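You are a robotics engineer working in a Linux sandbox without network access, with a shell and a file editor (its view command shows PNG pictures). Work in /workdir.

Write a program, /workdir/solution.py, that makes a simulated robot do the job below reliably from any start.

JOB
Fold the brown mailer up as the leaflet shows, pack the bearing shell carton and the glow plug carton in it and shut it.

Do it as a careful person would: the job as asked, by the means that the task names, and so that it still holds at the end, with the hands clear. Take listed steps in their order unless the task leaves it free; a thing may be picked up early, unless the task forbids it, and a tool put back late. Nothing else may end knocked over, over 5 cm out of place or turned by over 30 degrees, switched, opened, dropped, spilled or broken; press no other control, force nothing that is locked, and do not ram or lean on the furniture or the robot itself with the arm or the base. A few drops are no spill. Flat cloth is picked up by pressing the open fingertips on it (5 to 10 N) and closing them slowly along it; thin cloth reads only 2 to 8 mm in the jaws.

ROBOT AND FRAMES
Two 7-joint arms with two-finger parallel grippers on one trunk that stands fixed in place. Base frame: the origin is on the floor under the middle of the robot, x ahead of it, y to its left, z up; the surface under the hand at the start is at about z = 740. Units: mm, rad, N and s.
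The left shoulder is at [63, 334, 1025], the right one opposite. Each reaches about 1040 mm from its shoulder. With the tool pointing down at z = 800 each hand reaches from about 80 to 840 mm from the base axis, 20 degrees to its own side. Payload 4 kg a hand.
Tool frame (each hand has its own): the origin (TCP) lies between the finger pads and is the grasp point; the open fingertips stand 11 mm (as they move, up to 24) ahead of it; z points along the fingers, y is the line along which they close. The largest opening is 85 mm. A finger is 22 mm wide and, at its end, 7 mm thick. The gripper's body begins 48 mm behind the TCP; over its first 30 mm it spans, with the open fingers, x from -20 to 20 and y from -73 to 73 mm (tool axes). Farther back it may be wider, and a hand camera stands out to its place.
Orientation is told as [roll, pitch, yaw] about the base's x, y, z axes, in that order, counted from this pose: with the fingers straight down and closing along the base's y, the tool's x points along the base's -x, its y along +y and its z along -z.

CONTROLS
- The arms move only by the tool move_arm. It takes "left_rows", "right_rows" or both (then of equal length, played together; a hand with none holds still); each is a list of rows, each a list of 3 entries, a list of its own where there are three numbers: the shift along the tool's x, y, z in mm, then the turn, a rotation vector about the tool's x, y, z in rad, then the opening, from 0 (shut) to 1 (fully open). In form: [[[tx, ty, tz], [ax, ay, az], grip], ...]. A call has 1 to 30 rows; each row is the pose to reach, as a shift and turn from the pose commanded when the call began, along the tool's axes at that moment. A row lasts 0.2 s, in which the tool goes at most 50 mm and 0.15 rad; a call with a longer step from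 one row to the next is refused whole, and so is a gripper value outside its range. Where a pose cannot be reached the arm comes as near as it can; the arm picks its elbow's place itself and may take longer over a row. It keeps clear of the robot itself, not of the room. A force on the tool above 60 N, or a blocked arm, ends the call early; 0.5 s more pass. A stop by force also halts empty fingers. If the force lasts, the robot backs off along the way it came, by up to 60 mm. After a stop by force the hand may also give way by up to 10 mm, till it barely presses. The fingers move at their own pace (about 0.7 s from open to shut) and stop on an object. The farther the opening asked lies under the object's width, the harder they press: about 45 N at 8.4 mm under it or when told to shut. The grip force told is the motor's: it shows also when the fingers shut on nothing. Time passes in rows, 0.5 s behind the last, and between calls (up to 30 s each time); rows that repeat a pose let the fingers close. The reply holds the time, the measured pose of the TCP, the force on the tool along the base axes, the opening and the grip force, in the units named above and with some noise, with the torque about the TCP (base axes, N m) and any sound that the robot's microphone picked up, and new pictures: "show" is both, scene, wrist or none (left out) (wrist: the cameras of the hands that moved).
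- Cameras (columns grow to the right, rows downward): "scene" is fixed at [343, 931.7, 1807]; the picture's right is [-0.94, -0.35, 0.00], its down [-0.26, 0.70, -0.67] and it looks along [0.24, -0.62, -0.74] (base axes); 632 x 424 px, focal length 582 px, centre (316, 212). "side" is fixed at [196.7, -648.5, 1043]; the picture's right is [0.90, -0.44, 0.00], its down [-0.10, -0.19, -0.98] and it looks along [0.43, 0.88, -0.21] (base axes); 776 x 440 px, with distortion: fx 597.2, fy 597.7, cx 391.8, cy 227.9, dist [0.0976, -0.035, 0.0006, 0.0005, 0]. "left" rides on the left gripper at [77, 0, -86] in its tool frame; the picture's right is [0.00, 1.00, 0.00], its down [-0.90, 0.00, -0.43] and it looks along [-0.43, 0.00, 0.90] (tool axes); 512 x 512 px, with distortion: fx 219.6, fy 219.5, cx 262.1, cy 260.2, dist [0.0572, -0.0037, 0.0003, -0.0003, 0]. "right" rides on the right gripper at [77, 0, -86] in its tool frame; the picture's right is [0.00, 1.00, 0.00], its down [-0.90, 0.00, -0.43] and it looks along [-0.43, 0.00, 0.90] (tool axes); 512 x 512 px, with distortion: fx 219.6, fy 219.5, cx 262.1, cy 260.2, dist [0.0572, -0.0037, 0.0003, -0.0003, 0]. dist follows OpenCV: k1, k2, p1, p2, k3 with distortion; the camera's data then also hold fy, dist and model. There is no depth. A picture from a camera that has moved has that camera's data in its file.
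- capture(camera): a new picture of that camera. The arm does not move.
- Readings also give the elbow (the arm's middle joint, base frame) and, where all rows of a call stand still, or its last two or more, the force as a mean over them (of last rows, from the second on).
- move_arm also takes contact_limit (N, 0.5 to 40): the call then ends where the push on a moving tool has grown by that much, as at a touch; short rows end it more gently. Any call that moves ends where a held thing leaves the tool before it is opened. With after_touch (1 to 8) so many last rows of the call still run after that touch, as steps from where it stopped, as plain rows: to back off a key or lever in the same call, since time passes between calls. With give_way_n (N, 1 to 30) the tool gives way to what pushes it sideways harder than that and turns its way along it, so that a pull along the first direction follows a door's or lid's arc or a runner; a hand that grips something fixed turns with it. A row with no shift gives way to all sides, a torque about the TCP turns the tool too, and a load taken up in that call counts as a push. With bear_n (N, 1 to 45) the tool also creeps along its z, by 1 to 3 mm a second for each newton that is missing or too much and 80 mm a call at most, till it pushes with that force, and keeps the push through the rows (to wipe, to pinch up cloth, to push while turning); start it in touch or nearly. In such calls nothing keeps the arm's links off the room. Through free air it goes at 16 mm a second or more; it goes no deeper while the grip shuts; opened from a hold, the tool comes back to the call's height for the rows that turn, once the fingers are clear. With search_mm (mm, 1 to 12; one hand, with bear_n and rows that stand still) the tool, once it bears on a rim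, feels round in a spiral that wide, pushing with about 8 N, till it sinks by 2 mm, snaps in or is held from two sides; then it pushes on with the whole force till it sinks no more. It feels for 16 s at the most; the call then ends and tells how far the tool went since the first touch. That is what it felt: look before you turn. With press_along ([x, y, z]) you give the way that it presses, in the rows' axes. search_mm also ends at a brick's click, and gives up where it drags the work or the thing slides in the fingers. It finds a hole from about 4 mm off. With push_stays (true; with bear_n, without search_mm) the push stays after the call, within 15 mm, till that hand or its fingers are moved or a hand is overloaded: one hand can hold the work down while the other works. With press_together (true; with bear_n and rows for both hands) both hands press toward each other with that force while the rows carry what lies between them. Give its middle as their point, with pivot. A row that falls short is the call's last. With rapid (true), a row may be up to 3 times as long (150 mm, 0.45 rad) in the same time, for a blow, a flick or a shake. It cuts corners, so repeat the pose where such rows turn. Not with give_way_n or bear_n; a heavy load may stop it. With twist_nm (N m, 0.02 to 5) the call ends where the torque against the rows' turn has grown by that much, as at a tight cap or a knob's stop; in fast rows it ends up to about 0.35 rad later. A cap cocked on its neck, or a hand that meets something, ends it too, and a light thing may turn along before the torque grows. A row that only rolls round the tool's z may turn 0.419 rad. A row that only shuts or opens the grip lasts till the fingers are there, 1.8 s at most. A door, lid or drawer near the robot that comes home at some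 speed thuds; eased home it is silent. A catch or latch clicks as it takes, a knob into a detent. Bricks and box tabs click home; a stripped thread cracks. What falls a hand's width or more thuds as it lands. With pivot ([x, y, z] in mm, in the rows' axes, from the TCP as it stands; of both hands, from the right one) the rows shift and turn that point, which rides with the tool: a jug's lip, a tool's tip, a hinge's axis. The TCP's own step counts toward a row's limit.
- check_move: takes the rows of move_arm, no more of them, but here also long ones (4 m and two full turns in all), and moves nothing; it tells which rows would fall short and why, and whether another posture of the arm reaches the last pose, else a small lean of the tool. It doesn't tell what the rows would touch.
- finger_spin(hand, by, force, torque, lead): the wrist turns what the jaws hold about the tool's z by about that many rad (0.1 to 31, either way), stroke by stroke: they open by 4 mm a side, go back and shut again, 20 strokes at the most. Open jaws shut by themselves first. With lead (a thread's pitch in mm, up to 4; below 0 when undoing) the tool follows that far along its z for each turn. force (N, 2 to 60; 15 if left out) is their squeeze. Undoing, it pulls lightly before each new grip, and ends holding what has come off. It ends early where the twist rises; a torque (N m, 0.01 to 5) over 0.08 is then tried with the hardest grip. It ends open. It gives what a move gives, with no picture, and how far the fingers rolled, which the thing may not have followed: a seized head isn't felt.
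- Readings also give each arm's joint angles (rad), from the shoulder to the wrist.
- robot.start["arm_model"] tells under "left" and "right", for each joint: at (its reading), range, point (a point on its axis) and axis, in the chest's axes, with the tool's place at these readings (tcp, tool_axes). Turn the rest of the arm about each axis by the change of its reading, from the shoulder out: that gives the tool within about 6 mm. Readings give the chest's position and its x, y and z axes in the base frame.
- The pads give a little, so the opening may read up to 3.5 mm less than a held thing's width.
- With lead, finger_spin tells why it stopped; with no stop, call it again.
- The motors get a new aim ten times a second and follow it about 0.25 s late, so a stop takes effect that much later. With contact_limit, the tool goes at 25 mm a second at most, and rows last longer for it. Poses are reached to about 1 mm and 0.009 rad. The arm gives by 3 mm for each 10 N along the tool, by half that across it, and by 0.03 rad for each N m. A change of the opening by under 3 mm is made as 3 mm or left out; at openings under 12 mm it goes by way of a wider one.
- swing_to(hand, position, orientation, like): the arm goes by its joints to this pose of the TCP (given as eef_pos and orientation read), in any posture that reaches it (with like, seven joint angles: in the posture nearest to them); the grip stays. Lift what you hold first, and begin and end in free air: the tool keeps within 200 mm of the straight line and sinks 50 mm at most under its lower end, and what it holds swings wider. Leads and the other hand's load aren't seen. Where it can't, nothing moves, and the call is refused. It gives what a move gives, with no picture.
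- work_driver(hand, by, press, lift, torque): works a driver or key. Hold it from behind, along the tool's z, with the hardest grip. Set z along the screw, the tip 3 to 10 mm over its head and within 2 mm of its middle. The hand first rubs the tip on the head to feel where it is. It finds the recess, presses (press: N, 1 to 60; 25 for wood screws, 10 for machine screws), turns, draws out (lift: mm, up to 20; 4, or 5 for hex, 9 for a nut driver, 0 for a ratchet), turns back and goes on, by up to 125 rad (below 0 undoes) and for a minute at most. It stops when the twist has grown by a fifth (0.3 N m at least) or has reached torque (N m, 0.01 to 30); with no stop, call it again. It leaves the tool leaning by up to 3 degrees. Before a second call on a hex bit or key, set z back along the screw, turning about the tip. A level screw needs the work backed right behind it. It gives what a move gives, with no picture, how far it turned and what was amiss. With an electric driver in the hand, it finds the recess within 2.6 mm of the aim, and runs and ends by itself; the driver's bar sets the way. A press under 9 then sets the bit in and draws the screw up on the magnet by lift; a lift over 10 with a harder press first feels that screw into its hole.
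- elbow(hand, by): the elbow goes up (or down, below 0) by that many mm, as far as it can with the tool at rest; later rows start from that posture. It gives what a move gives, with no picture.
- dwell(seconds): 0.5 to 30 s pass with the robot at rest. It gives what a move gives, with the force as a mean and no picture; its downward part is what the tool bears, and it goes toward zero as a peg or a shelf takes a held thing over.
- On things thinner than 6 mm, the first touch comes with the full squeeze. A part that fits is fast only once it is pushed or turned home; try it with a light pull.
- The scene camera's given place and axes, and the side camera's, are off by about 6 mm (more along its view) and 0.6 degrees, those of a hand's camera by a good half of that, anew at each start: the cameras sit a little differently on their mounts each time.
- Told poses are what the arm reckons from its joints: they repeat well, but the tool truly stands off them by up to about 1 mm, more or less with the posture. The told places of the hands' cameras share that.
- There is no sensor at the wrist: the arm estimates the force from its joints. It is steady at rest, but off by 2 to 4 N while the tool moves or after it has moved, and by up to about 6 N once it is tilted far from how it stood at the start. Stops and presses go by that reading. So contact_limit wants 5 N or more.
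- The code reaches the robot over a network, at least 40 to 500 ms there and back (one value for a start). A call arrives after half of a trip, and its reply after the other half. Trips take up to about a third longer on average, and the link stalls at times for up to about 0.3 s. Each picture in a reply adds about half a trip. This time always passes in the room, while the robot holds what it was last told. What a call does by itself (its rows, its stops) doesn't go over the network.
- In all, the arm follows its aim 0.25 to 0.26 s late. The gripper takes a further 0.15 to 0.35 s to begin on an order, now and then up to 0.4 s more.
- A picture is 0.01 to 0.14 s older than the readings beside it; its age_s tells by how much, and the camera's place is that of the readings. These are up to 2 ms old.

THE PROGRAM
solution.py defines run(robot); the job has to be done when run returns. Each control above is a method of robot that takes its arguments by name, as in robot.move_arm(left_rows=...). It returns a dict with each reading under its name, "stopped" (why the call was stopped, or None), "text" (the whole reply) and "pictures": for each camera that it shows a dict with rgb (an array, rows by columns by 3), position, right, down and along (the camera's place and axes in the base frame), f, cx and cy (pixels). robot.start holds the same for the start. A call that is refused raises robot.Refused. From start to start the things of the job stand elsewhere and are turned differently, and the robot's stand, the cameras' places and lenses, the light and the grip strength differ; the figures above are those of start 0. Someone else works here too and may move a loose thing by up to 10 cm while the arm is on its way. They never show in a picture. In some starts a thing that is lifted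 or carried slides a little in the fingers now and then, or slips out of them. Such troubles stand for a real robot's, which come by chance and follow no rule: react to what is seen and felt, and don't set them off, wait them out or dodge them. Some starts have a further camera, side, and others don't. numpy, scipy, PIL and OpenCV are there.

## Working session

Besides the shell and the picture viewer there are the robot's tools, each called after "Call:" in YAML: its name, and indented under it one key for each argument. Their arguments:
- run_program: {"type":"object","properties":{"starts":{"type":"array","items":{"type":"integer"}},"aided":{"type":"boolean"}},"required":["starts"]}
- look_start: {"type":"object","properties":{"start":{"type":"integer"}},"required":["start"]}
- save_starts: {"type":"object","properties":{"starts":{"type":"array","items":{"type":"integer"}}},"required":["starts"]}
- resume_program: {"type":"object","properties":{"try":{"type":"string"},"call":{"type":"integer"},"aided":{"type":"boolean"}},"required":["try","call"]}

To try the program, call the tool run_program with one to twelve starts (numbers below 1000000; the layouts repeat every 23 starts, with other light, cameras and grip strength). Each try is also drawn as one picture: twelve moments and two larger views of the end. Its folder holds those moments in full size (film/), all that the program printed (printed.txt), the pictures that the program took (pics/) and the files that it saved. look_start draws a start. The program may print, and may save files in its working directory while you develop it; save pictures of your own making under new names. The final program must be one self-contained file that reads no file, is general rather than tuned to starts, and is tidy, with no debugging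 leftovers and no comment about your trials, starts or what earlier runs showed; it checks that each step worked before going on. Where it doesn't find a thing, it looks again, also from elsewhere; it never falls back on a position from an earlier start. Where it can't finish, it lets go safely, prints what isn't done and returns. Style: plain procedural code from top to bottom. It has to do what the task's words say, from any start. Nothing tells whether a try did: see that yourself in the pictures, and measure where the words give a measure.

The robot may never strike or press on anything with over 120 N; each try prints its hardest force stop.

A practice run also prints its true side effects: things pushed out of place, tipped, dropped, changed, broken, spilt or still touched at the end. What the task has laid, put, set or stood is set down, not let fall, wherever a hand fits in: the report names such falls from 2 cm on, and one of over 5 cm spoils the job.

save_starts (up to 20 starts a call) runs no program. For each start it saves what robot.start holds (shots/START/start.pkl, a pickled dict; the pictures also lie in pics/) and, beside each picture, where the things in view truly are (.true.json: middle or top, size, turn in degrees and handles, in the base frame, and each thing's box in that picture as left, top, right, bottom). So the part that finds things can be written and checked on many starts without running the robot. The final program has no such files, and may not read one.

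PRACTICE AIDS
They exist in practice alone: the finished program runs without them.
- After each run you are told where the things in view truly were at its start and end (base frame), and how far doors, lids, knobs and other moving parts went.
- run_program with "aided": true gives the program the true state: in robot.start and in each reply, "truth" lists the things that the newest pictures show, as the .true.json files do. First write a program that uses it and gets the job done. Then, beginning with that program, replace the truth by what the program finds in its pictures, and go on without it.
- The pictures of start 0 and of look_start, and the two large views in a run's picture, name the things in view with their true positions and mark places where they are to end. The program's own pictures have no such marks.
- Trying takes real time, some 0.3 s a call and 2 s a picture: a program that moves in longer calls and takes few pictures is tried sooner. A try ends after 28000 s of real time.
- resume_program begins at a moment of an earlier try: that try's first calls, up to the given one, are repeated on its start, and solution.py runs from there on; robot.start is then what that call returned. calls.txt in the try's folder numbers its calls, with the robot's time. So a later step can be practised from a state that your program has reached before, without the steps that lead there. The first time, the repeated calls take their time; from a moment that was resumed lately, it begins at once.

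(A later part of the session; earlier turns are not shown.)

View /workdir/pics/scenes0.png

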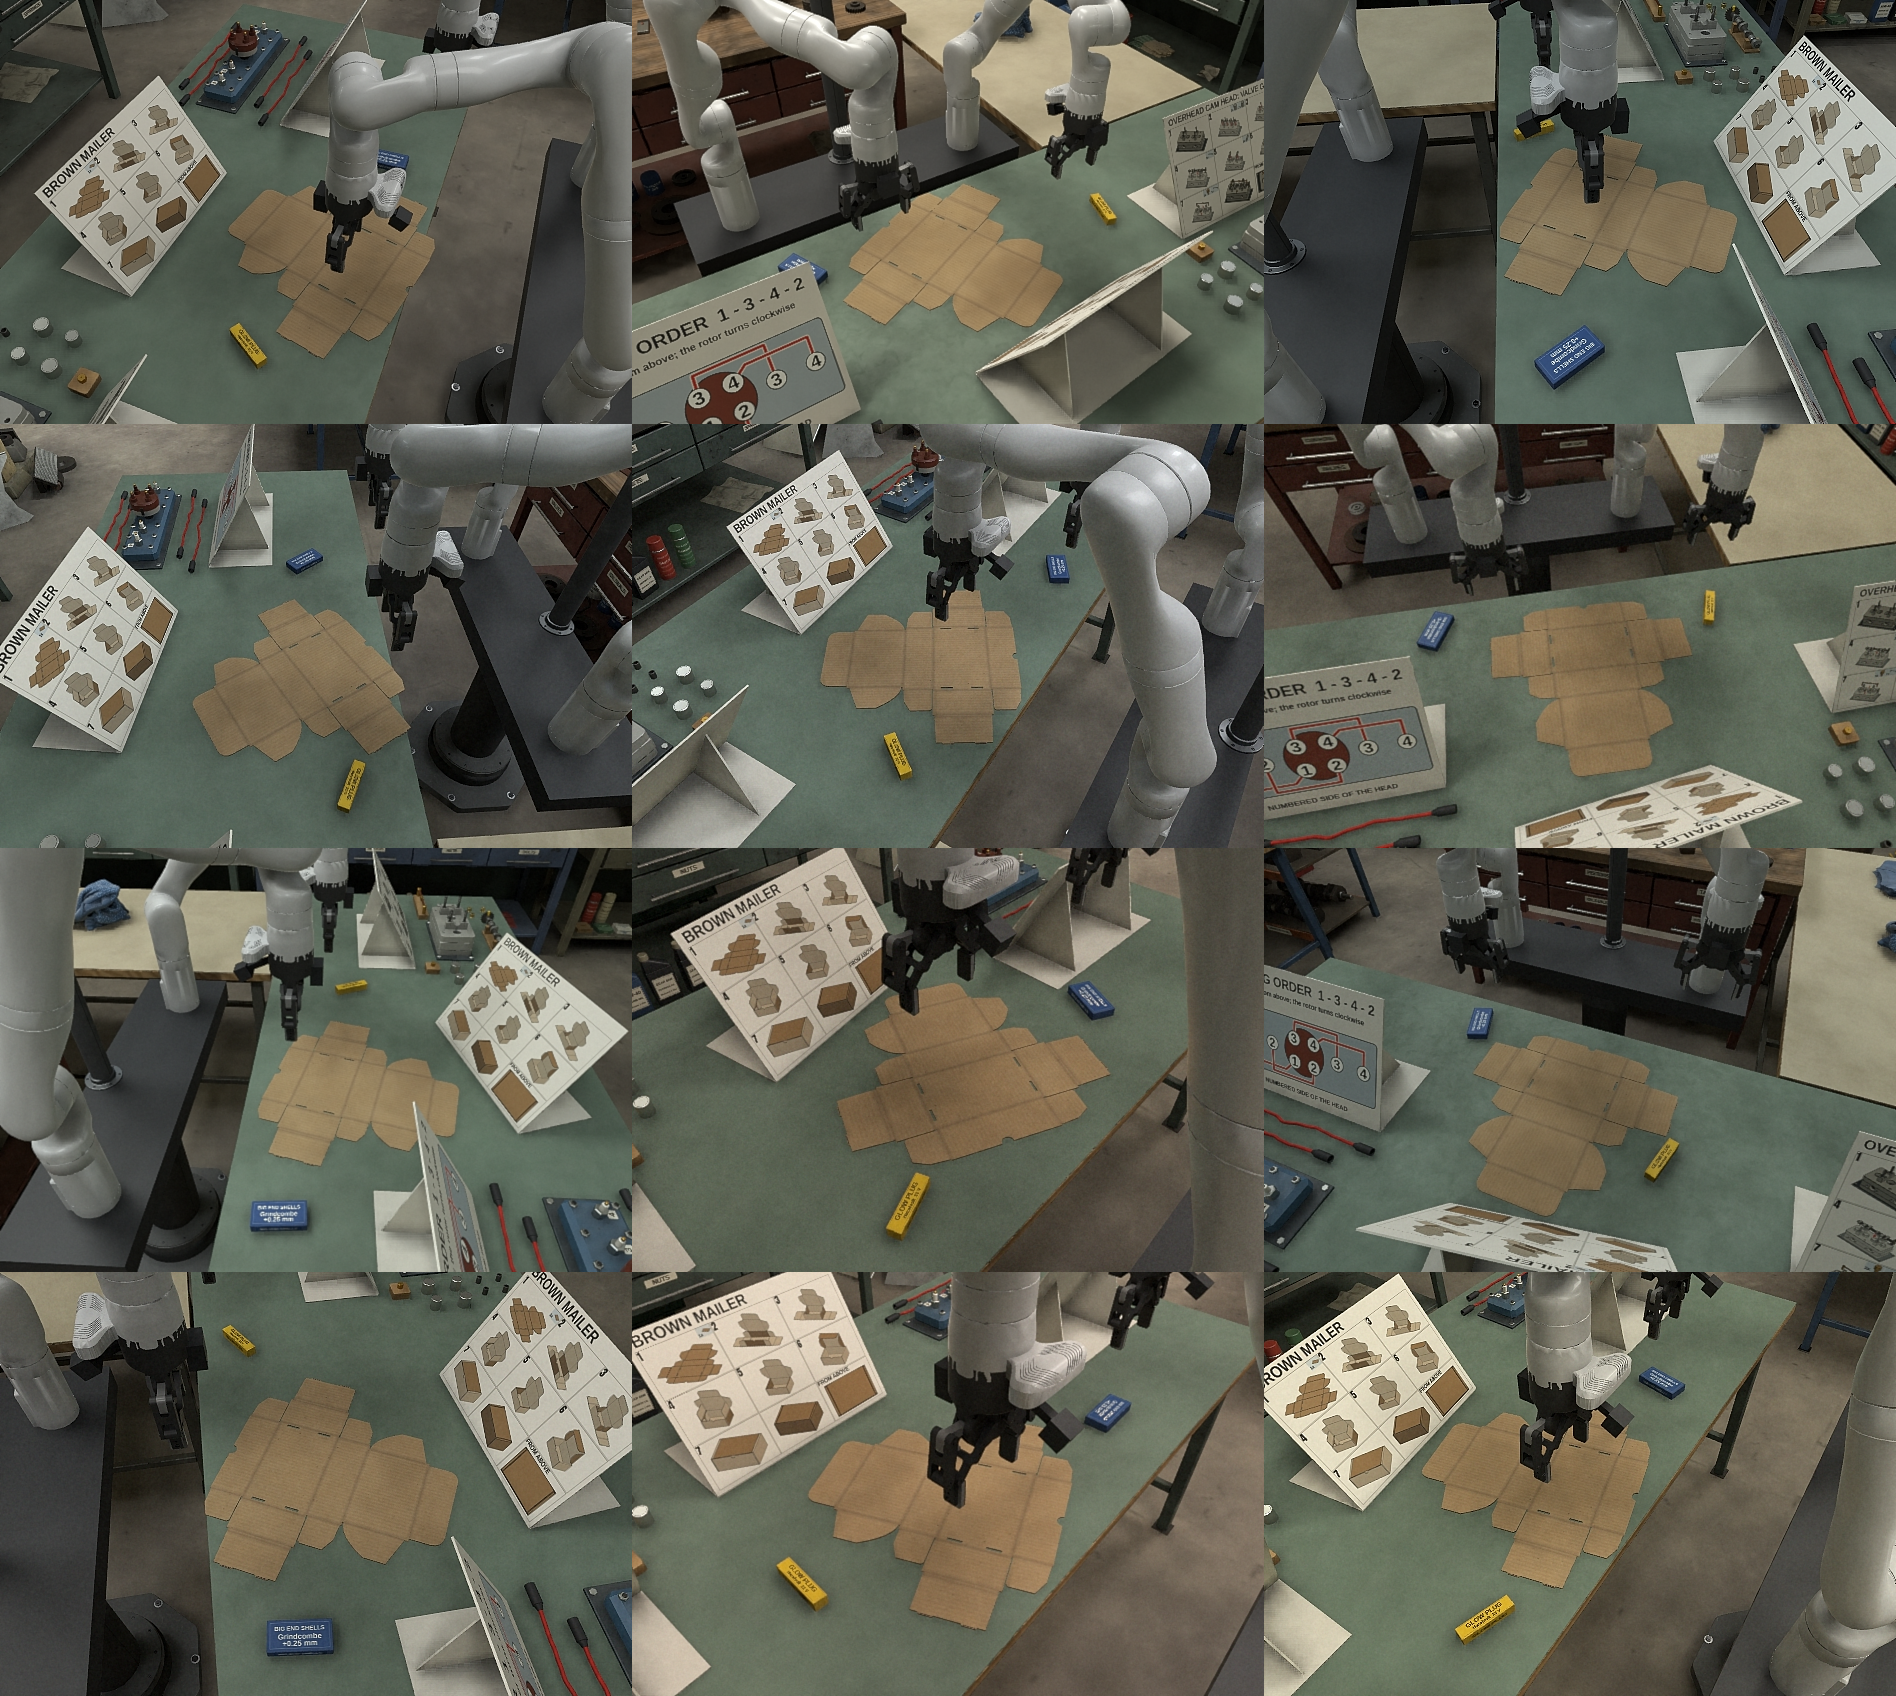

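View /workdir/pics/scenes1.png

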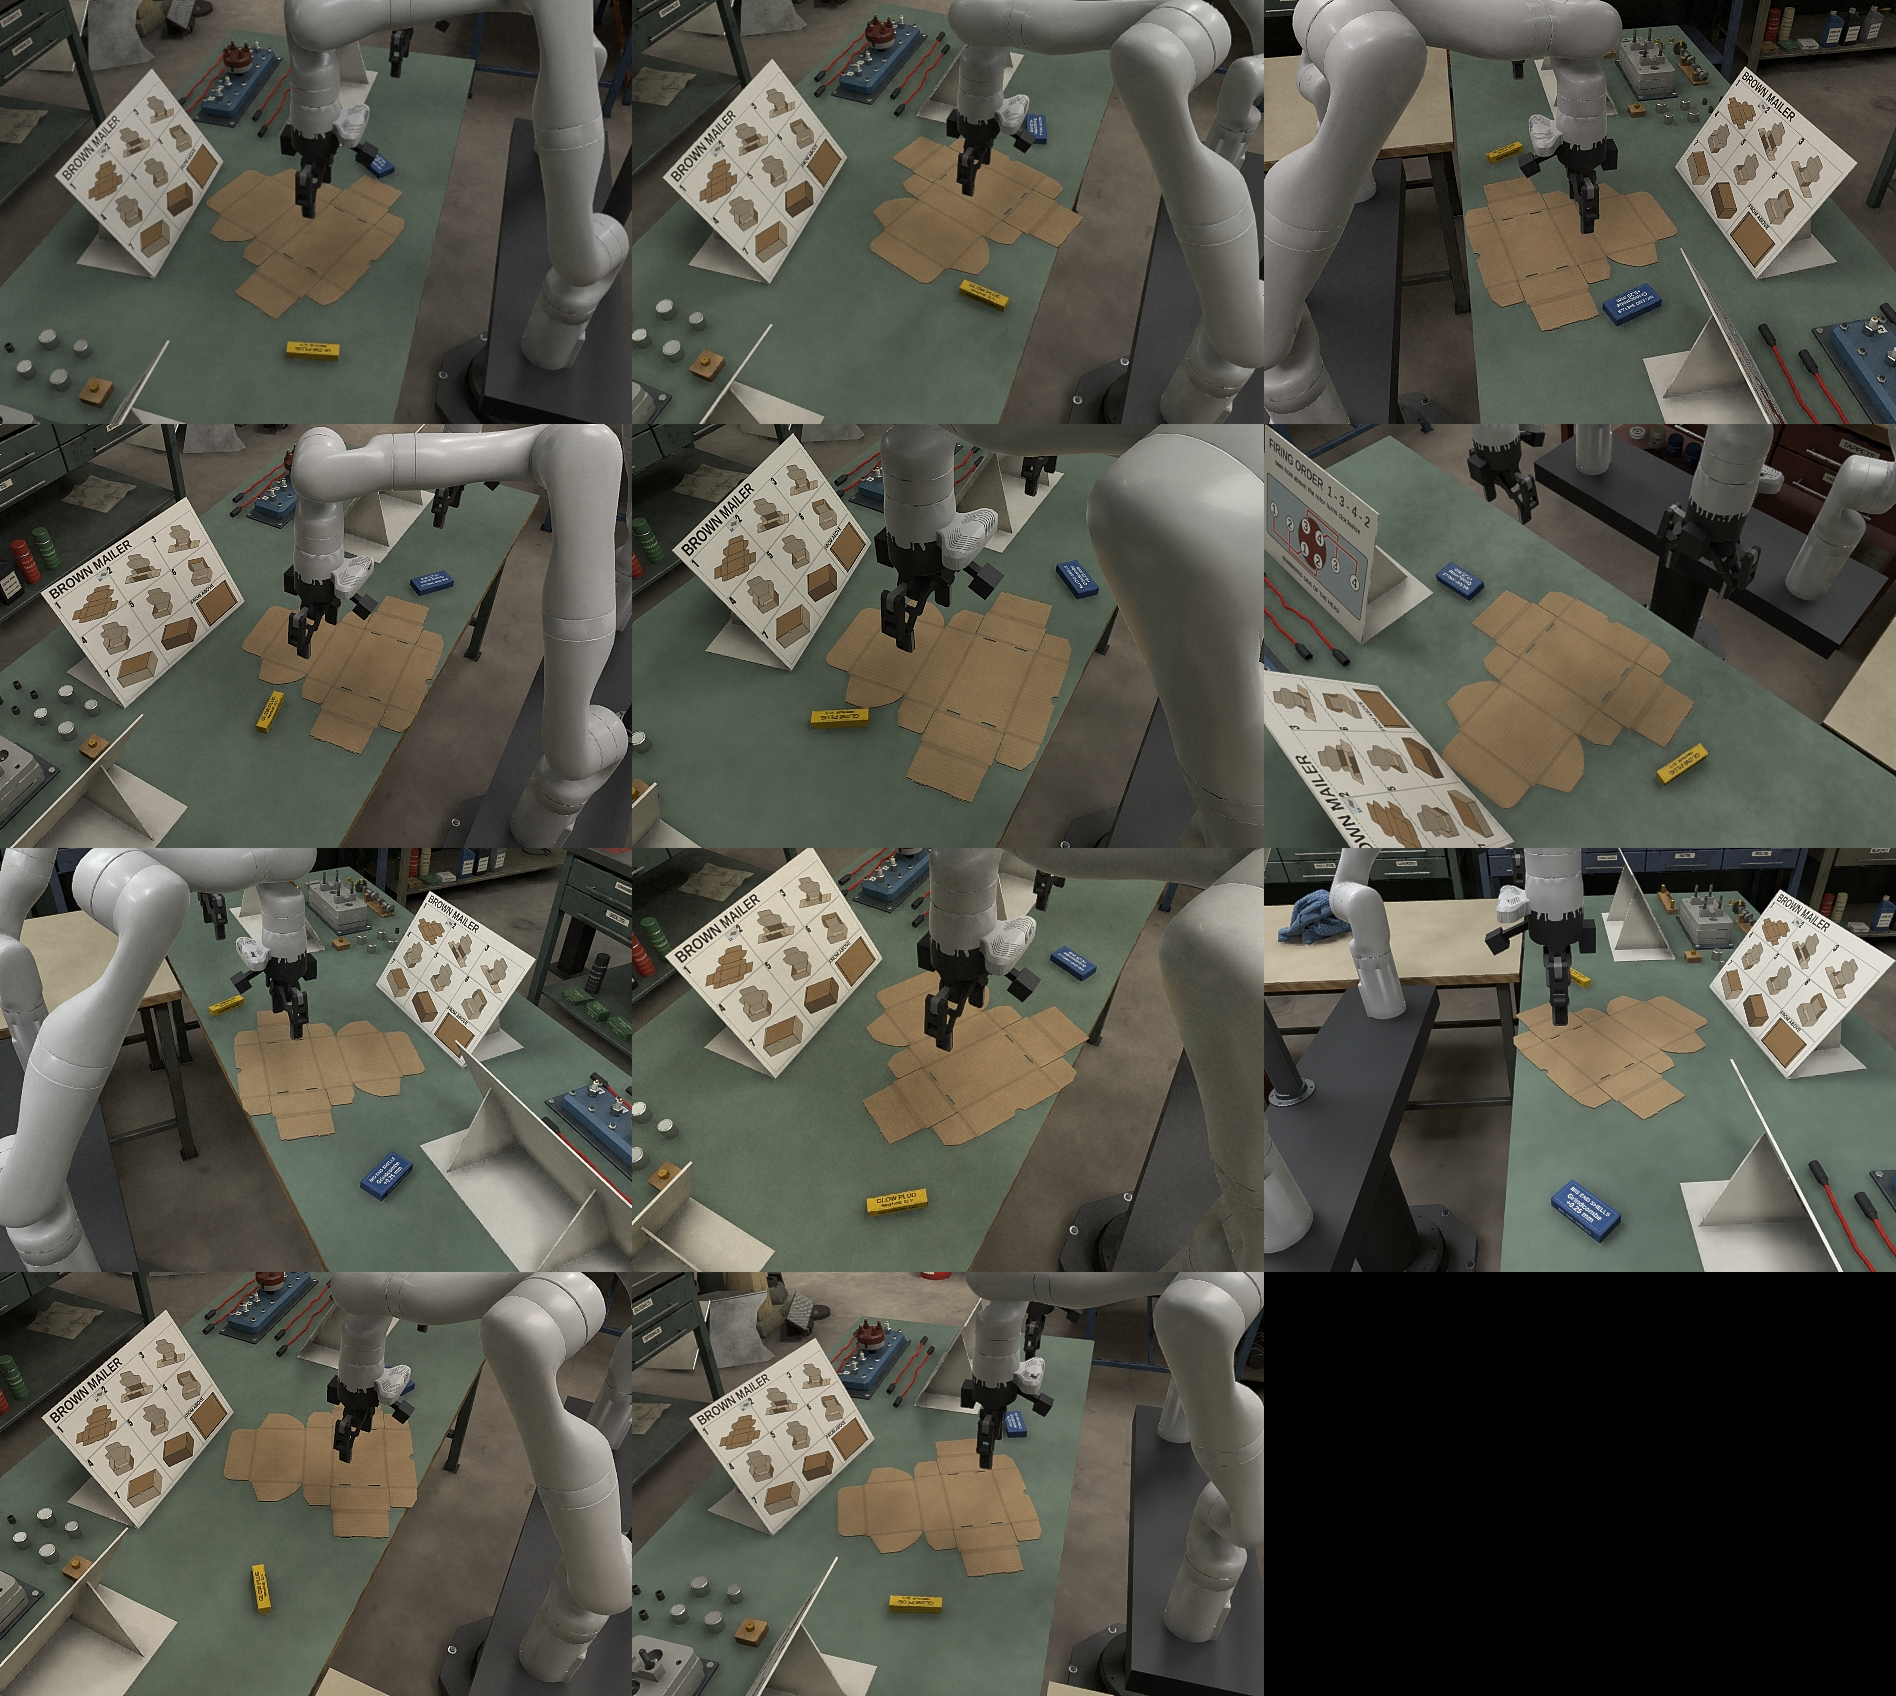

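```bash
cd /workdir; mkdir -p dev; cat > dev/lib0.py <<'E'
import numpy as np, math, json, pickle
from scipy.spatial.transform import Rotation as Rot
R0=np.diag([-1.,1,-1])
def R_of(o): return Rot.from_euler('xyz',o).as_matrix()@R0
def o_of(R): return Rot.from_matrix(R@R0.T).as_euler('xyz')
def unit(v):
    v=np.array(v,float); return v/np.linalg.norm(v)
def frame(z,y):
    z=unit(z); y=np.array(y,float); y=unit(y-z*(y@z)); return np.column_stack([np.cross(y,z),y,z])
S={}
def init(robot):
    S['robot']=robot; S['last']=robot.start
    for h in('left','right'):
        sync(h); S[h+'g']=min(1,robot.start[h+'_finger_gap']/85)
def sync(h):
    r=S['last']; S[h]=(np.array(r[h+'_eef_pos']),R_of(r[h+'_orientation']))
def interp(a,b,step=45,turn=0.14):
    rv=Rot.from_matrix(a[1].T@b[1]).as_rotvec()
    n=max(1,math.ceil(max(np.linalg.norm(b[0]-a[0])/step,np.linalg.norm(rv)/turn)))
    return [(a[0]+(b[0]-a[0])*k/n,a[1]@Rot.from_rotvec(rv*k/n).as_matrix()) for k in range(1,n+1)]
def rows(h,poses,g):
    p0,Ra=S[h]
    return [[(Ra.T@(p-p0)).tolist(),Rot.from_matrix(Ra.T@R).as_rotvec().tolist(),g] for p,R in poses]
def go(h,p,R=None,g=None,step=45,show=None,**kw):
    if R is None: R=S[h][1]
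    if g is None: g=S[h+'g']
    S[h+'g']=g
    P=interp(S[h],(np.array(p,float),R),step)
    while P:
        c,P=P[:30],P[30:]
        a={h+'_rows':rows(h,c,g)}
        if show and not P: a['show']=show
        r=S['robot'].move_arm(**a,**kw); S['last']=r
        S[h]=c[-1]
        if r['stopped']:
            print('stopped',r['stopped']); sync(h); break
    return r
def campose(c,target,right):
    al=unit(np.array(target,float)-c); ri=np.array(right,float); ri=unit(ri-al*(ri@al)); dn=np.cross(al,ri)
    Ct=np.column_stack([[0,1,0],unit([-.9,0,-.43]),unit([-.43,0,.9])])
    R=np.column_stack([ri,dn,al])@Ct.T
    return np.array(c)-R@np.array([77,0,-86.]),R
E
cat > dev/e1.py <<'E'
def run(robot):
    init(robot)
    for t in robot.start['truth']: print(t)
    # leaflet: start 1, centre 817,152,873, yaw -85
    c=np.array([817,152,873.]); a=math.radians(-85); u=np.array([math.cos(a),math.sin(a),0]); v=np.array([-u[1],u[0],0])
    go('right',[400,-300,1050])
    n=unit(-v*0.8+np.array([0,0,.6])); up=unit(v*.6+np.array([0,0,.8]))
    seen={}
    for du,dv,d in [(0,0,330),(-130,60,200),(0,60,200),(130,60,200),(130,-70,200),(0,-70,200),(-130,-70,200)]:
        tg=c+u*du+up*dv
        p,R=campose(tg+n*d,tg+up*40,-u)
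        r=go('left',p,R,1.0,show='wrist'); print(r['text'])
        for t in r['truth']: seen[t['name']]=t
    for t in seen.values(): print(t)
E
cat dev/lib0.py dev/e1.py > solution.py
```

```text
(no output)
```

Call:
run_program:
  starts: [1]
  aided: true

```text
start 1: the program ran to its end; ended at 16 s after 8 calls; force stops 0; side effects: none; picture: runs/003_start1/film.png
truly, at the start (base frame, mm): brown mailer middle [387.0, 31.0, 741.0], turned -65.0 degrees; bearing shell carton middle [319.0, -261.0, 750.0], turned -154.0 degrees; brown mailer inside top [391.0, 32.0, 743.0], turned -65.0 degrees; glow plug carton middle [509.0, 471.0, 751.0], turned -15.0 degrees; brown mailer left lid wing middle [513.0, 221.0, 741.0], turned to 0.0 degrees (shut 90.0, open 0.0); brown mailer right inner wall middle [478.0, -161.0, 741.0], turned to 0.0 degrees (shut 90.0, open 0.0); brown mailer right wall top middle [462.0, -127.0, 741.0], turned to 0.0 degrees (shut 90.0, open 0.0); brown mailer tuck flap middle [647.0, 154.0, 741.0], turned to -0.0 degrees (shut 90.0, open 0.0); brown mailer right outer wall middle [446.0, -94.0, 741.0], turned to 0.0 degrees (shut 90.0, open 0.0); brown mailer left back ear middle [419.0, 188.0, 741.0], turned to 0.0 degrees (shut 90.0, open 0.0); brown mailer right back ear middle [530.0, -44.0, 741.0], turned to 0.0 degrees (shut 90.0, open 0.0); brown mailer lid middle [563.0, 114.0, 741.0], turned to -0.0 degrees (shut 90.0, open 0.0); brown mailer right front ear middle [355.0, -127.0, 741.0], turned to -0.0 degrees (shut 90.0, open 0.0); brown mailer right lid wing middle [614.0, 8.0, 741.0], turned to 0.0 degrees (shut 90.0, open 0.0); leaflet middle [817.0, 152.0, 873.0], turned -85.0 degrees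; brown mailer back wall middle [476.0, 73.0, 741.0], turned to -0.0 degrees (shut 90.0, open 0.0)
truly, at the end (base frame, mm): brown mailer middle [387.0, 31.0, 741.0], turned -65.0 degrees; bearing shell carton middle [319.0, -261.0, 750.0], turned -154.0 degrees; brown mailer inside top [391.0, 32.0, 743.0], turned -65.0 degrees; glow plug carton middle [509.0, 471.0, 751.0], turned -15.0 degrees; leaflet middle [817.0, 152.0, 873.0], turned -85.0 degrees; brown mailer tuck flap middle [647.0, 154.0, 741.0], turned to -0.0 degrees (shut 90.0, open 0.0); brown mailer left lid wing middle [513.0, 221.0, 741.0], turned to 0.0 degrees (shut 90.0, open 0.0); brown mailer lid middle [563.0, 114.0, 741.0], turned to -0.0 degrees (shut 90.0, open 0.0); narrow bucket tappet middle [815.0, 495.0, 755.0], turned 90.0 degrees; wide bucket tappet middle [890.0, 495.0, 755.0], turned 90.0 degrees; oil jet middle [740.0, 565.0, 760.0], turned 90.0 degrees; brown mailer right lid wing middle [614.0, 8.0, 741.0], turned to 0.0 degrees (shut 90.0, open 0.0); jet block middle [740.0, 565.0, 750.0], turned 90.0 degrees; wide bucket tappet middle [815.0, 565.0, 755.0], turned 90.0 degrees; brown mailer right inner wall middle [478.0, -161.0, 741.0], turned to 0.0 degrees (shut 90.0, open 0.0); brown mailer right front ear middle [355.0, -127.0, 741.0], turned to -0.0 degrees (shut 90.0, open 0.0)
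truly, parts that move: brown mailer left lid wing turns from 90 (shut) to 0 (open) degrees: 0 at the start, 0 to 0 on the way, 0 at the end; brown mailer right inner wall turns from 90 (shut) to 0 (open) degrees: 0 at the start, 0 to 0 on the way, 0 at the end; brown mailer right wall top turns from 90 (shut) to 0 (open) degrees: 0 at the start, 0 to 0 on the way, 0 at the end; brown mailer tuck flap turns from 90 (shut) to 0 (open) degrees: -0 at the start, -0 to -0 on the way, -0 at the end; brown mailer right outer wall turns from 90 (shut) to 0 (open) degrees: 0 at the start, 0 to 0 on the way, 0 at the end; brown mailer left back ear turns from 90 (shut) to 0 (open) degrees: 0 at the start, 0 to 0 on the way, 0 at the end; brown mailer right back ear turns from 90 (shut) to 0 (open) degrees: 0 at the start, 0 to 0 on the way, 0 at the end; brown mailer lid turns from 90 (shut) to 0 (open) degrees: -0 at the start, -0 to -0 on the way, -0 at the end
{'name': 'brown mailer left lid wing', 'centre': [513.0, 221.0, 741.0], 'handles': [[514.0, 249.0, 741.0]], 'moves': 'turns', 'axis': [0.9, 0.43, 0.0], 'pivot': [522.0, 196.0, 741.0], 'now': 0.0, 'shut_open': [90.0, 0.0]}
{'name': 'brown mailer right front ear', 'centre': [355.0, -127.0, 741.0], 'handles': [[369.0, -146.0, 741.0]], 'moves': 'turns', 'axis': [-0.9, -0.43, 0.0], 'pivot': [341.0, -102.0, 741.0], 'now': -0.0, 'shut_open': [90.0, 0.0]}
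{'name': 'brown mailer right wall top', 'centre': [462.0, -127.0, 741.0], 'moves': 'turns', 'axis': [-0.9, -0.43, 0.0], 'pivot': [461.0, -124.0, 741.0], 'now': 0.0, 'shut_open': [90.0, 0.0]}
{'name': 'brown mailer back wall', 'centre': [476.0, 73.0, 741.0], 'moves': 'turns', 'axis': [0.43, -0.9, 0.0], 'pivot': [445.0, 58.0, 741.0], 'now': -0.0, 'shut_open': [90.0, 0.0]}
{'name': 'firing order chart', 'centre': [601.0, -500.0, 873.0], 'size': [420.0, 193.0, 265.0], 'yaw': 90.0, 'tilt': 0, 'foot_top_z': [740.0, 1005.0]}
{'name': 'brown mailer right outer wall', 'centre': [446.0, -94.0, 741.0], 'moves': 'turns', 'axis': [-0.9, -0.43, 0.0], 'pivot': [432.0, -63.0, 741.0], 'now': 0.0, 'shut_open': [90.0, 0.0]}
{'name': 'brown mailer right back ear', 'centre': [530.0, -44.0, 741.0], 'handles': [[536.0, -67.0, 741.0]], 'moves': 'turns', 'axis': [-0.9, -0.43, 0.0], 'pivot': [519.0, -17.0, 741.0], 'now': 0.0, 'shut_open': [90.0, 0.0]}
{'name': 'narrow bucket tappet', 'centre': [815.0, 495.0, 755.0], 'size': [27.0, 27.0, 30.0], 'yaw': 90.0, 'tilt': 0, 'foot_top_z': [740.0, 770.0]}
{'name': 'wide bucket tappet', 'centre': [815.0, 565.0, 755.0], 'size': [32.0, 32.0, 30.0], 'yaw': 90.0, 'tilt': 0, 'foot_top_z': [740.0, 770.0]}
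{'name': 'oil jet', 'centre': [740.0, 565.0, 760.0], 'size': [14.0, 16.0, 25.0], 'yaw': 90.0, 'tilt': 0, 'foot_top_z': [748.0, 773.0]}
{'name': 'jet block', 'centre': [740.0, 565.0, 750.0], 'size': [45.0, 45.0, 20.0], 'yaw': 90.0, 'tilt': 0, 'foot_top_z': [740.0, 760.0]}
{'name': 'lead boot', 'centre': [745.0, -293.0, 749.0], 'size': [18.0, 18.0, 48.0], 'yaw': 6.0, 'tilt': 90, 'foot_top_z': [740.0, 758.0]}
{'name': 'brown mailer front wall', 'centre': [299.0, -11.0, 741.0], 'moves': 'turns', 'axis': [-0.43, 0.9, 0.0], 'pivot': [330.0, 3.0, 741.0], 'now': 0.0, 'shut_open': [90.0, 0.0]}
{'name': 'brown mailer left back ear', 'centre': [419.0, 188.0, 741.0], 'handles': [[406.0, 208.0, 741.0]], 'moves': 'turns', 'axis': [0.9, 0.43, 0.0], 'pivot': [434.0, 163.0, 741.0], 'now': 0.0, 'shut_open': [90.0, 0.0]}
```

```bash
cd /workdir/runs/003_start1; ls . pics film; cat calls.txt; sed -n '15,60p' printed.txt | cut -c1-250
```

```text
.:
calls.txt
film
film.png
pics
printed.txt
solution.py

film:
00_0s.png
01_0s.png
02_7s.png
03_7s.png
04_7s.png
05_7s.png
06_12s.png
07_12s.png
08_12s.png
09_12s.png
10_16s.png
11_16s.png

pics:
000_left.json
000_left.png
000_right.json
000_right.png
000_scene.json
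000_scene.png
000_side.json
000_side.png
002_left.json
002_left.png
003_left.json
003_left.png
005_left.json
005_left.png
006_left.json
006_left.png
007_left.json
007_left.png
009_left.json
009_left.png
010_left.json
010_left.png
1 1.8 s move_arm
2 3.9 s move_arm
3 6.5 s move_arm
4 8.7 s move_arm
5 10.3 s move_arm
6 12.4 s move_arm
7 14.6 s move_arm
8 16.1 s move_arm
{'name': 'leaflet', 'centre': [817.0, 152.0, 873.0], 'size': [420.0, 193.0, 265.0], 'yaw': -85.0, 'tilt': 0, 'foot_top_z': [740.0, 1005.0]}
{'name': 'brown mailer back wall', 'centre': [476.0, 73.0, 741.0], 'moves': 'turns', 'axis': [0.43, -0.9, 0.0], 'pivot': [445.0, 58.0, 741.0], 'now': -0.0, 'shut_open': [90.0, 0.0]}
t: 3.9
left_eef_pos: [665.8, 138.4, 1044.3]
left_orientation: [-0.001, -0.598, 0.089]
left_force: [-0.3, 1.1, 0.6]
left_wrist_torque: [0.09, 0.2, -0.2]
left_finger_gap: 85.1
left_gripper_force: 0.1
left_joint angles: [0.075, 0.518, -0.593, 1.445, 0.831, 0.89, 2.094]
left_elbow: [265.0, 320.9, 1391.9]
right_eef_pos: [400.0, -299.7, 1049.6]
right_orientation: [0.0, 0.0, 0.0]
right_force: [1.3, 0.8, 1.1]
right_wrist_torque: [-0.25, 0.1, 0.05]
right_finger_gap: 85.1
right_gripper_force: 0.1
right_joint angles: [-0.501, 0.136, -0.665, 1.735, 0.087, 1.3, 2.958]
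right_elbow: [103.1, -361.0, 1442.1]
left joints allow a turn about the tool's z of: [1.047, -6.283]
chest position: [0.1, 0.0, 1024.7]
chest axes: [[1.0, -0.0001, 0.0], [0.0001, 1.0, 0.0], [0.0, 0.0, 1.0]]
t: 6.5
left_eef_pos: [795.1, 279.9, 1022.4]
left_orientation: [-0.002, -0.679, 0.087]
left_force: [0.9, 1.4, -2.4]
left_wrist_torque: [0.0, 0.09, -0.13]
left_finger_gap: 85.1
left_gripper_force: 0.0
left_joint angles: [-0.187, 0.707, -0.592, 1.253, 0.84, 0.726, 2.405]
left_elbow: [325.1, 386.1, 1347.1]
right_eef_pos: [399.9, -299.7, 1049.7]
right_orientation: [0.0, 0.0, 0.0]
right_force: [1.1, 0.1, 1.3]
right_wrist_torque: [-0.02, 0.12, 0.12]
right_finger_gap: 85.1
right_gripper_force: 0.3
right_joint angles: [-0.501, 0.136, -0.665, 1.735, 0.086, 1.3, 2.96]
right_elbow: [103.1, -361.0, 1442.1]
left joints allow a turn about the tool's z of: [0.698, -6.283]
chest position: [0.1, 0.0, 1024.7]
chest axes: [[1.0, 0.0, 0.0], [0.0, 1.0, 0.0], [0.0, 0.0, 1.0]]
t: 8.7
left_eef_pos: [807.3, 152.9, 1023.4]
left_orientation: [-0.002, -0.677, 0.087]
left_force: [0.2, 1.5, -2.4]
```

```bash
cd /workdir; cat > dev/mont.py <<'E'
import sys
from PIL import Image
# usage: mont.py out cols scale [crop=l,t,r,b] [rot=180] files...
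out=sys.argv[1]; cols=int(sys.argv[2]); sc=float(sys.argv[3]); fs=[];crop=None;rot=0
for a in sys.argv[4:]:
    if a.startswith('crop='): crop=tuple(map(int,a[5:].split(',')))
    elif a.startswith('rot='): rot=int(a[4:])
    else:
        im=Image.open(a).convert('RGB')
        if crop: im=im.crop(crop)
        if rot: im=im.rotate(rot,expand=True)
        fs.append(im.resize((int(im.width*sc),int(im.height*sc)),Image.LANCZOS))
W=max(i.width for i in fs);H=max(i.height for i in fs)
M=Image.new('RGB',(W*cols,H*((len(fs)+cols-1)//cols)))
for k,i in enumerate(fs): M.paste(i,((k%cols)*W,(k//cols)*H))
M.save(out)
E
python3 dev/mont.py pics/a.png 2 1.5 rot=180 crop=0,0,512,400 runs/003_start1/pics/00{2,3,5,6}_left.png
```

```text
(no output)
```

View /workdir/pics/a.png

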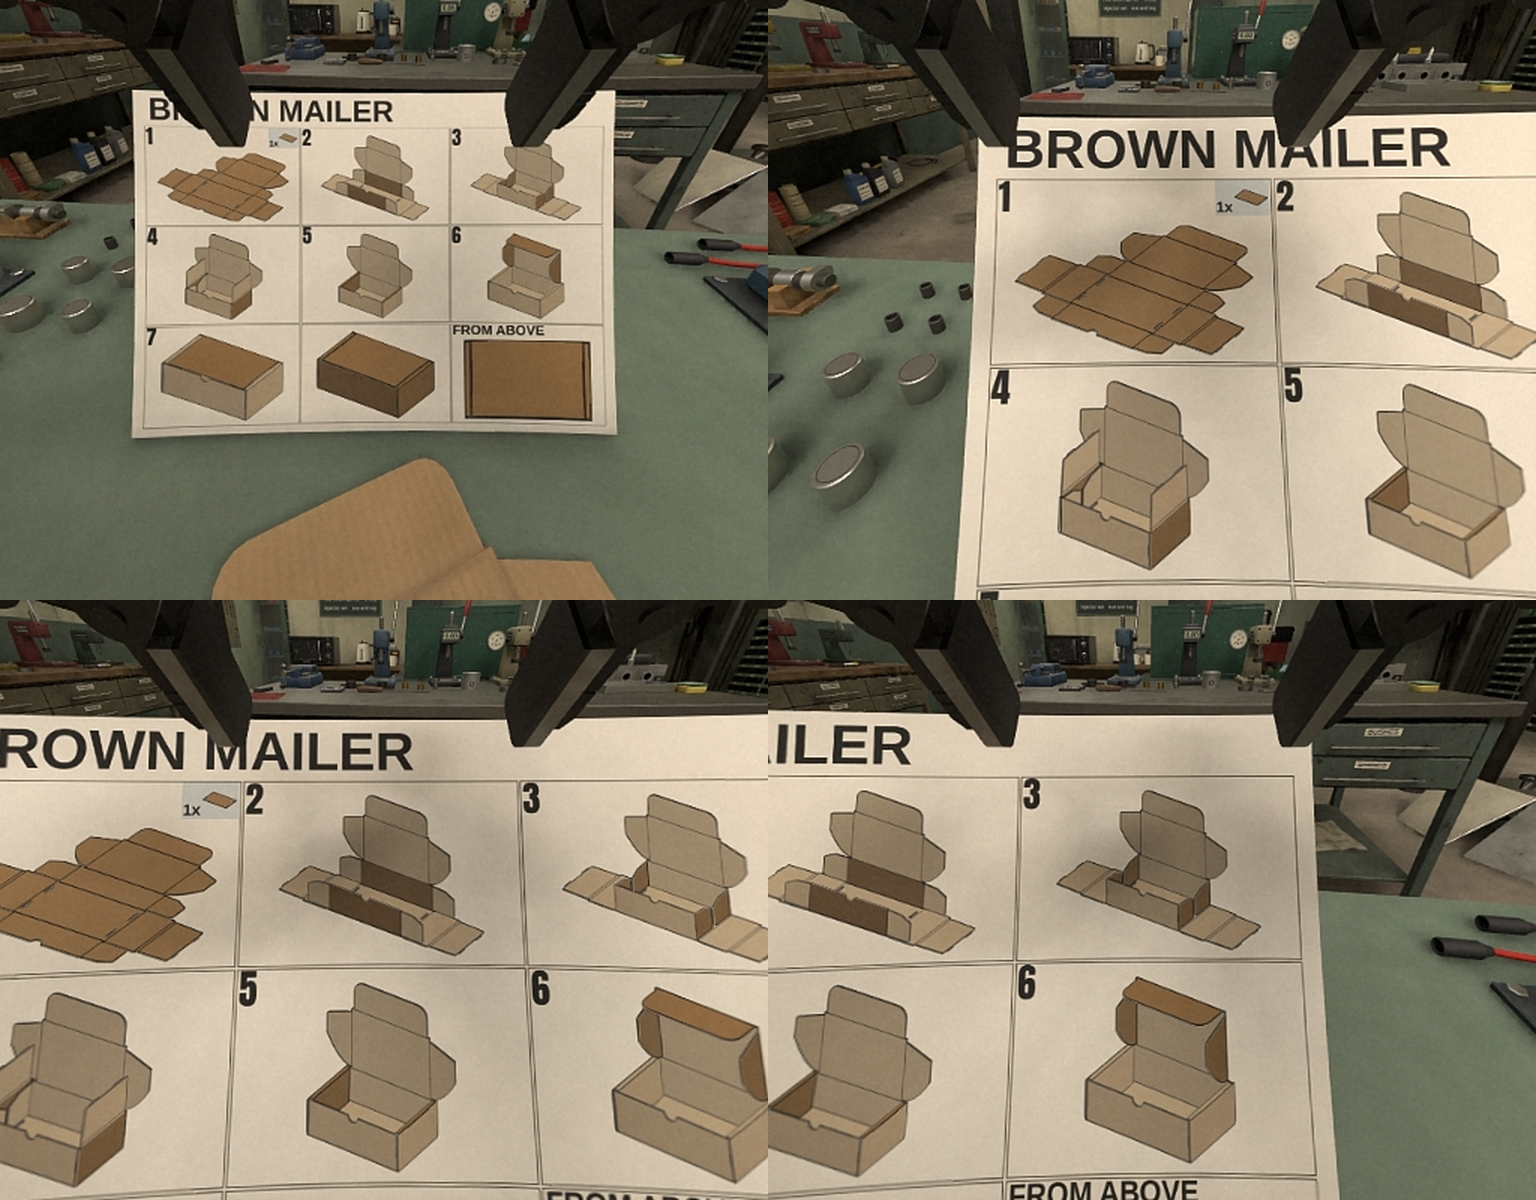

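```bash
cd /workdir; cat > dev/e2.py <<'E'
def run(robot):
    init(robot)
    T={t['name']:t for t in robot.start['truth']}
    m=T['brown mailer']; c=np.array(m['centre']); a=math.radians(m['yaw']); u=np.array([math.cos(a),math.sin(a),0]); v=np.array([-u[1],u[0],0]); Z=np.array([0,0,1.])
    go('right',[400,-400,1050])
    seen={}
    for du,dv,d in [(0,60,420),(0,0,250),(-150,0,170),(-150,-80,170),(0,-80,170),(150,-80,170),(150,0,170),(120,120,170),(100,220,170),(0,280,170),(-100,220,170),(-120,120,170)]:
        tg=c+u*du+v*dv
        p,R=campose(tg+Z*d,tg+v*20,-u)
        r=go('left',p,R,1.0,show='wrist')
        for t in r['truth']: seen[t['name']]=t
    for t in seen.values():
        if 'mailer' in t['name']: print(t)
    # gripper portraits
    go('left',[450,350,1000],R0)
    for g in (1.0,0.5,0.0):
      for yaw in (0,math.pi/2):
        go('right',[450,-50,950],R_of([0,0,yaw]),g)
        robot.dwell(seconds=1)
        p,R=campose([450,190,1000],[450,-50,1030],[-1,0,0])
        p,R=campose([450,190,1000],[450,-50,1030],[1,0,0])
        r=go('left',p,R,1.0,show='wrist'); print(r['text'])
E
cat dev/lib0.py dev/e2.py > solution.py
```

```text
(no output)
```

Call:
run_program:
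  starts: [8]
  aided: true

```text
start 8: the program ran to its end; ended at 69 s after 32 calls; force stops 0; side effects: none; picture: runs/004_start8/film.png
truly, at the start (base frame, mm): brown mailer middle [567.0, 106.0, 741.0], turned -90.0 degrees; bearing shell carton middle [465.0, -208.0, 750.0], turned -160.0 degrees; brown mailer inside top [571.0, 106.0, 743.0], turned -90.0 degrees; glow plug carton middle [691.0, 356.0, 751.0], turned 164.0 degrees; brown mailer right inner wall middle [566.0, -106.0, 741.0], turned to 0.0 degrees (shut 90.0, open 0.0); brown mailer right wall top middle [566.0, -69.0, 741.0], turned to 0.0 degrees (shut 90.0, open 0.0); brown mailer right outer wall middle [566.0, -32.0, 741.0], turned to 0.0 degrees (shut 90.0, open 0.0); brown mailer right front ear middle [470.0, -22.0, 741.0], turned to -0.0 degrees (shut 90.0, open 0.0); brown mailer right back ear middle [663.0, -23.0, 741.0], turned to 0.0 degrees (shut 90.0, open 0.0); brown mailer left inner wall middle [568.0, 318.0, 741.0], turned to 0.0 degrees (shut 90.0, open 0.0); brown mailer left front ear middle [471.0, 235.0, 741.0], turned to -0.0 degrees (shut 90.0, open 0.0); brown mailer left wall top middle [568.0, 281.0, 741.0], turned to 0.0 degrees (shut 90.0, open 0.0); brown mailer left outer wall middle [568.0, 243.0, 741.0], turned to 0.0 degrees (shut 90.0, open 0.0); brown mailer front wall middle [469.0, 106.0, 741.0], turned to 0.0 degrees (shut 90.0, open 0.0); brown mailer right lid wing middle [762.0, -13.0, 741.0], turned to 0.0 degrees (shut 90.0, open 0.0); brown mailer back wall middle [665.0, 105.0, 741.0], turned to -0.0 degrees (shut 90.0, open 0.0)
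truly, at the end (base frame, mm): brown mailer middle [567.0, 106.0, 741.0], turned -90.0 degrees; bearing shell carton middle [465.0, -208.0, 750.0], turned -160.0 degrees; brown mailer inside top [571.0, 106.0, 743.0], turned -90.0 degrees; glow plug carton middle [691.0, 356.0, 751.0], turned 164.0 degrees; brown mailer right front ear middle [470.0, -22.0, 741.0], turned to -0.0 degrees (shut 90.0, open 0.0); brown mailer right outer wall middle [566.0, -32.0, 741.0], turned to 0.0 degrees (shut 90.0, open 0.0); brown mailer right wall top middle [566.0, -69.0, 741.0], turned to 0.0 degrees (shut 90.0, open 0.0); brown mailer right inner wall middle [566.0, -106.0, 741.0], turned to 0.0 degrees (shut 90.0, open 0.0); brown mailer front wall middle [469.0, 106.0, 741.0], turned to 0.0 degrees (shut 90.0, open 0.0); brown mailer right back ear middle [663.0, -23.0, 741.0], turned to 0.0 degrees (shut 90.0, open 0.0); brown mailer back wall middle [665.0, 105.0, 741.0], turned to -0.0 degrees (shut 90.0, open 0.0); brown mailer left front ear middle [471.0, 235.0, 741.0], turned to -0.0 degrees (shut 90.0, open 0.0); brown mailer right lid wing middle [762.0, -13.0, 741.0], turned to 0.0 degrees (shut 90.0, open 0.0); brown mailer left outer wall middle [568.0, 243.0, 741.0], turned to 0.0 degrees (shut 90.0, open 0.0); brown mailer left inner wall middle [568.0, 318.0, 741.0], turned to 0.0 degrees (shut 90.0, open 0.0); brown mailer lid middle [761.0, 105.0, 741.0], turned to -0.0 degrees (shut 90.0, open 0.0)
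truly, parts that move: brown mailer right inner wall turns from 90 (shut) to 0 (open) degrees: 0 at the start, 0 to 0 on the way, 0 at the end; brown mailer right wall top turns from 90 (shut) to 0 (open) degrees: 0 at the start, 0 to 0 on the way, 0 at the end; brown mailer right outer wall turns from 90 (shut) to 0 (open) degrees: 0 at the start, 0 to 0 on the way, 0 at the end; brown mailer right front ear turns from 90 (shut) to 0 (open) degrees: -0 at the start, -0 to -0 on the way, -0 at the end; brown mailer right back ear turns from 90 (shut) to 0 (open) degrees: 0 at the start, 0 to 0 on the way, 0 at the end; brown mailer left inner wall turns from 90 (shut) to 0 (open) degrees: 0 at the start, 0 to 0 on the way, 0 at the end; brown mailer left front ear turns from 90 (shut) to 0 (open) degrees: -0 at the start, -0 to -0 on the way, -0 at the end; brown mailer left wall top turns from 90 (shut) to 0 (open) degrees: 0 at the start, 0 to 0 on the way, 0 at the end
on: [-0.046, -0.206, -0.075]
left_force: [-1.4, -0.3, 0.5]
left_mean force: [-1.37, -0.31, 0.5]
left_wrist_torque: [-0.03, -0.02, -0.05]
left_finger_gap: 85.1
left_gripper_force: 0.0
left_joint angles: [1.501, 0.394, 2.674, 2.529, -0.461, 1.002, -1.6]
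left_elbow: [89.0, 167.9, 1412.1]
right_eef_pos: [449.0, -49.7, 949.5]
right_orientation: [-0.004, 0.0, 1.569]
right_force: [-0.4, 0.1, 0.3]
right_mean force: [-0.39, 0.06, 0.28]
right_wrist_torque: [-0.02, -0.03, 0.1]
right_finger_gap: 42.5
right_gripper_force: 0.0
right_joint angles: [0.049, 1.384, -2.047, 1.515, 1.391, 2.049, 3.058]
right_elbow: [473.0, -325.0, 1109.0]
left joints allow a turn about the tool's z of: [4.887, -0.175]
chest position: [-0.1, -0.0, 1024.7]
chest axes: [[1.0, 0.0, 0.0], [0.0, 1.0, 0.0], [0.0, 0.0, 1.0]]
t: 61.6
left_eef_pos: [220.9, 399.6, 933.0]
left_orientation: [-0.046, -0.206, -0.075]
left_force: [-1.4, -0.2, 0.3]
left_mean force: [-1.42, -0.16, 0.32]
left_wrist_torque: [-0.06, -0.02, -0.06]
left_finger_gap: 85.1
left_gripper_force: 0.0
left_joint angles: [1.499, 0.394, 2.674, 2.529, -0.461, 1.002, -1.6]
left_elbow: [89.2, 167.0, 1412.2]
right_eef_pos: [449.9, -49.9, 950.4]
right_orientation: [0.004, 0.0, -0.002]
right_force: [-0.3, -0.7, 0.8]
right_mean force: [-0.31, -0.64, 0.76]
right_wrist_torque: [0.02, -0.15, 0.15]
right_finger_gap: 0.0
right_gripper_force: 32.8
right_joint angles: [-0.059, 1.066, -1.613, 1.508, 1.068, 1.632, 1.662]
right_elbow: [424.1, -364.3, 1234.0]
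left joints allow a turn about the tool's z of: [4.887, -0.175]
chest position: [-0.1, -0.0, 1024.7]
chest axes: [[1.0, 0.0, 0.0], [0.0, 1.0, 0.0], [0.0, 0.0, 1.0]]
t: 68.6
left_eef_pos: [220.9, 399.5, 933.0]
left_orientation: [-0.046, -0.206, -0.075]
left_force: [-1.2, -0.1, 0.3]
left_mean force: [-1.21, -0.13, 0.28]
left_wrist_torque: [-0.06, -0.02, -0.06]
left_finger_gap: 85.1
left_gripper_force: 0.0
left_joint angles: [1.499, 0.394, 2.674, 2.529, -0.461, 1.002, -1.6]
left_elbow: [89.2, 167.0, 1412.2]
right_eef_pos: [449.2, -49.6, 950.0]
right_orientation: [0.0, -0.002, 1.569]
right_force: [-1.1, -0.6, 0.8]
right_mean force: [-1.04, -0.62, 0.83]
right_wrist_torque: [0.23, -0.26, -0.04]
right_finger_gap: 0.0
right_gripper_force: 32.3
right_joint angles: [0.047, 1.382, -2.047, 1.513, 1.389, 2.047, 3.061]
right_elbow: [473.2, -324.8, 1109.1]
left joints allow a turn about the tool's z of: [4.887, -0.175]
chest position: [-0.1, -0.0, 1024.7]
chest axes: [[1.0, 0.0, 0.0], [0.0, 1.0, 0.0], [0.0, 0.0, 1.0]]
```

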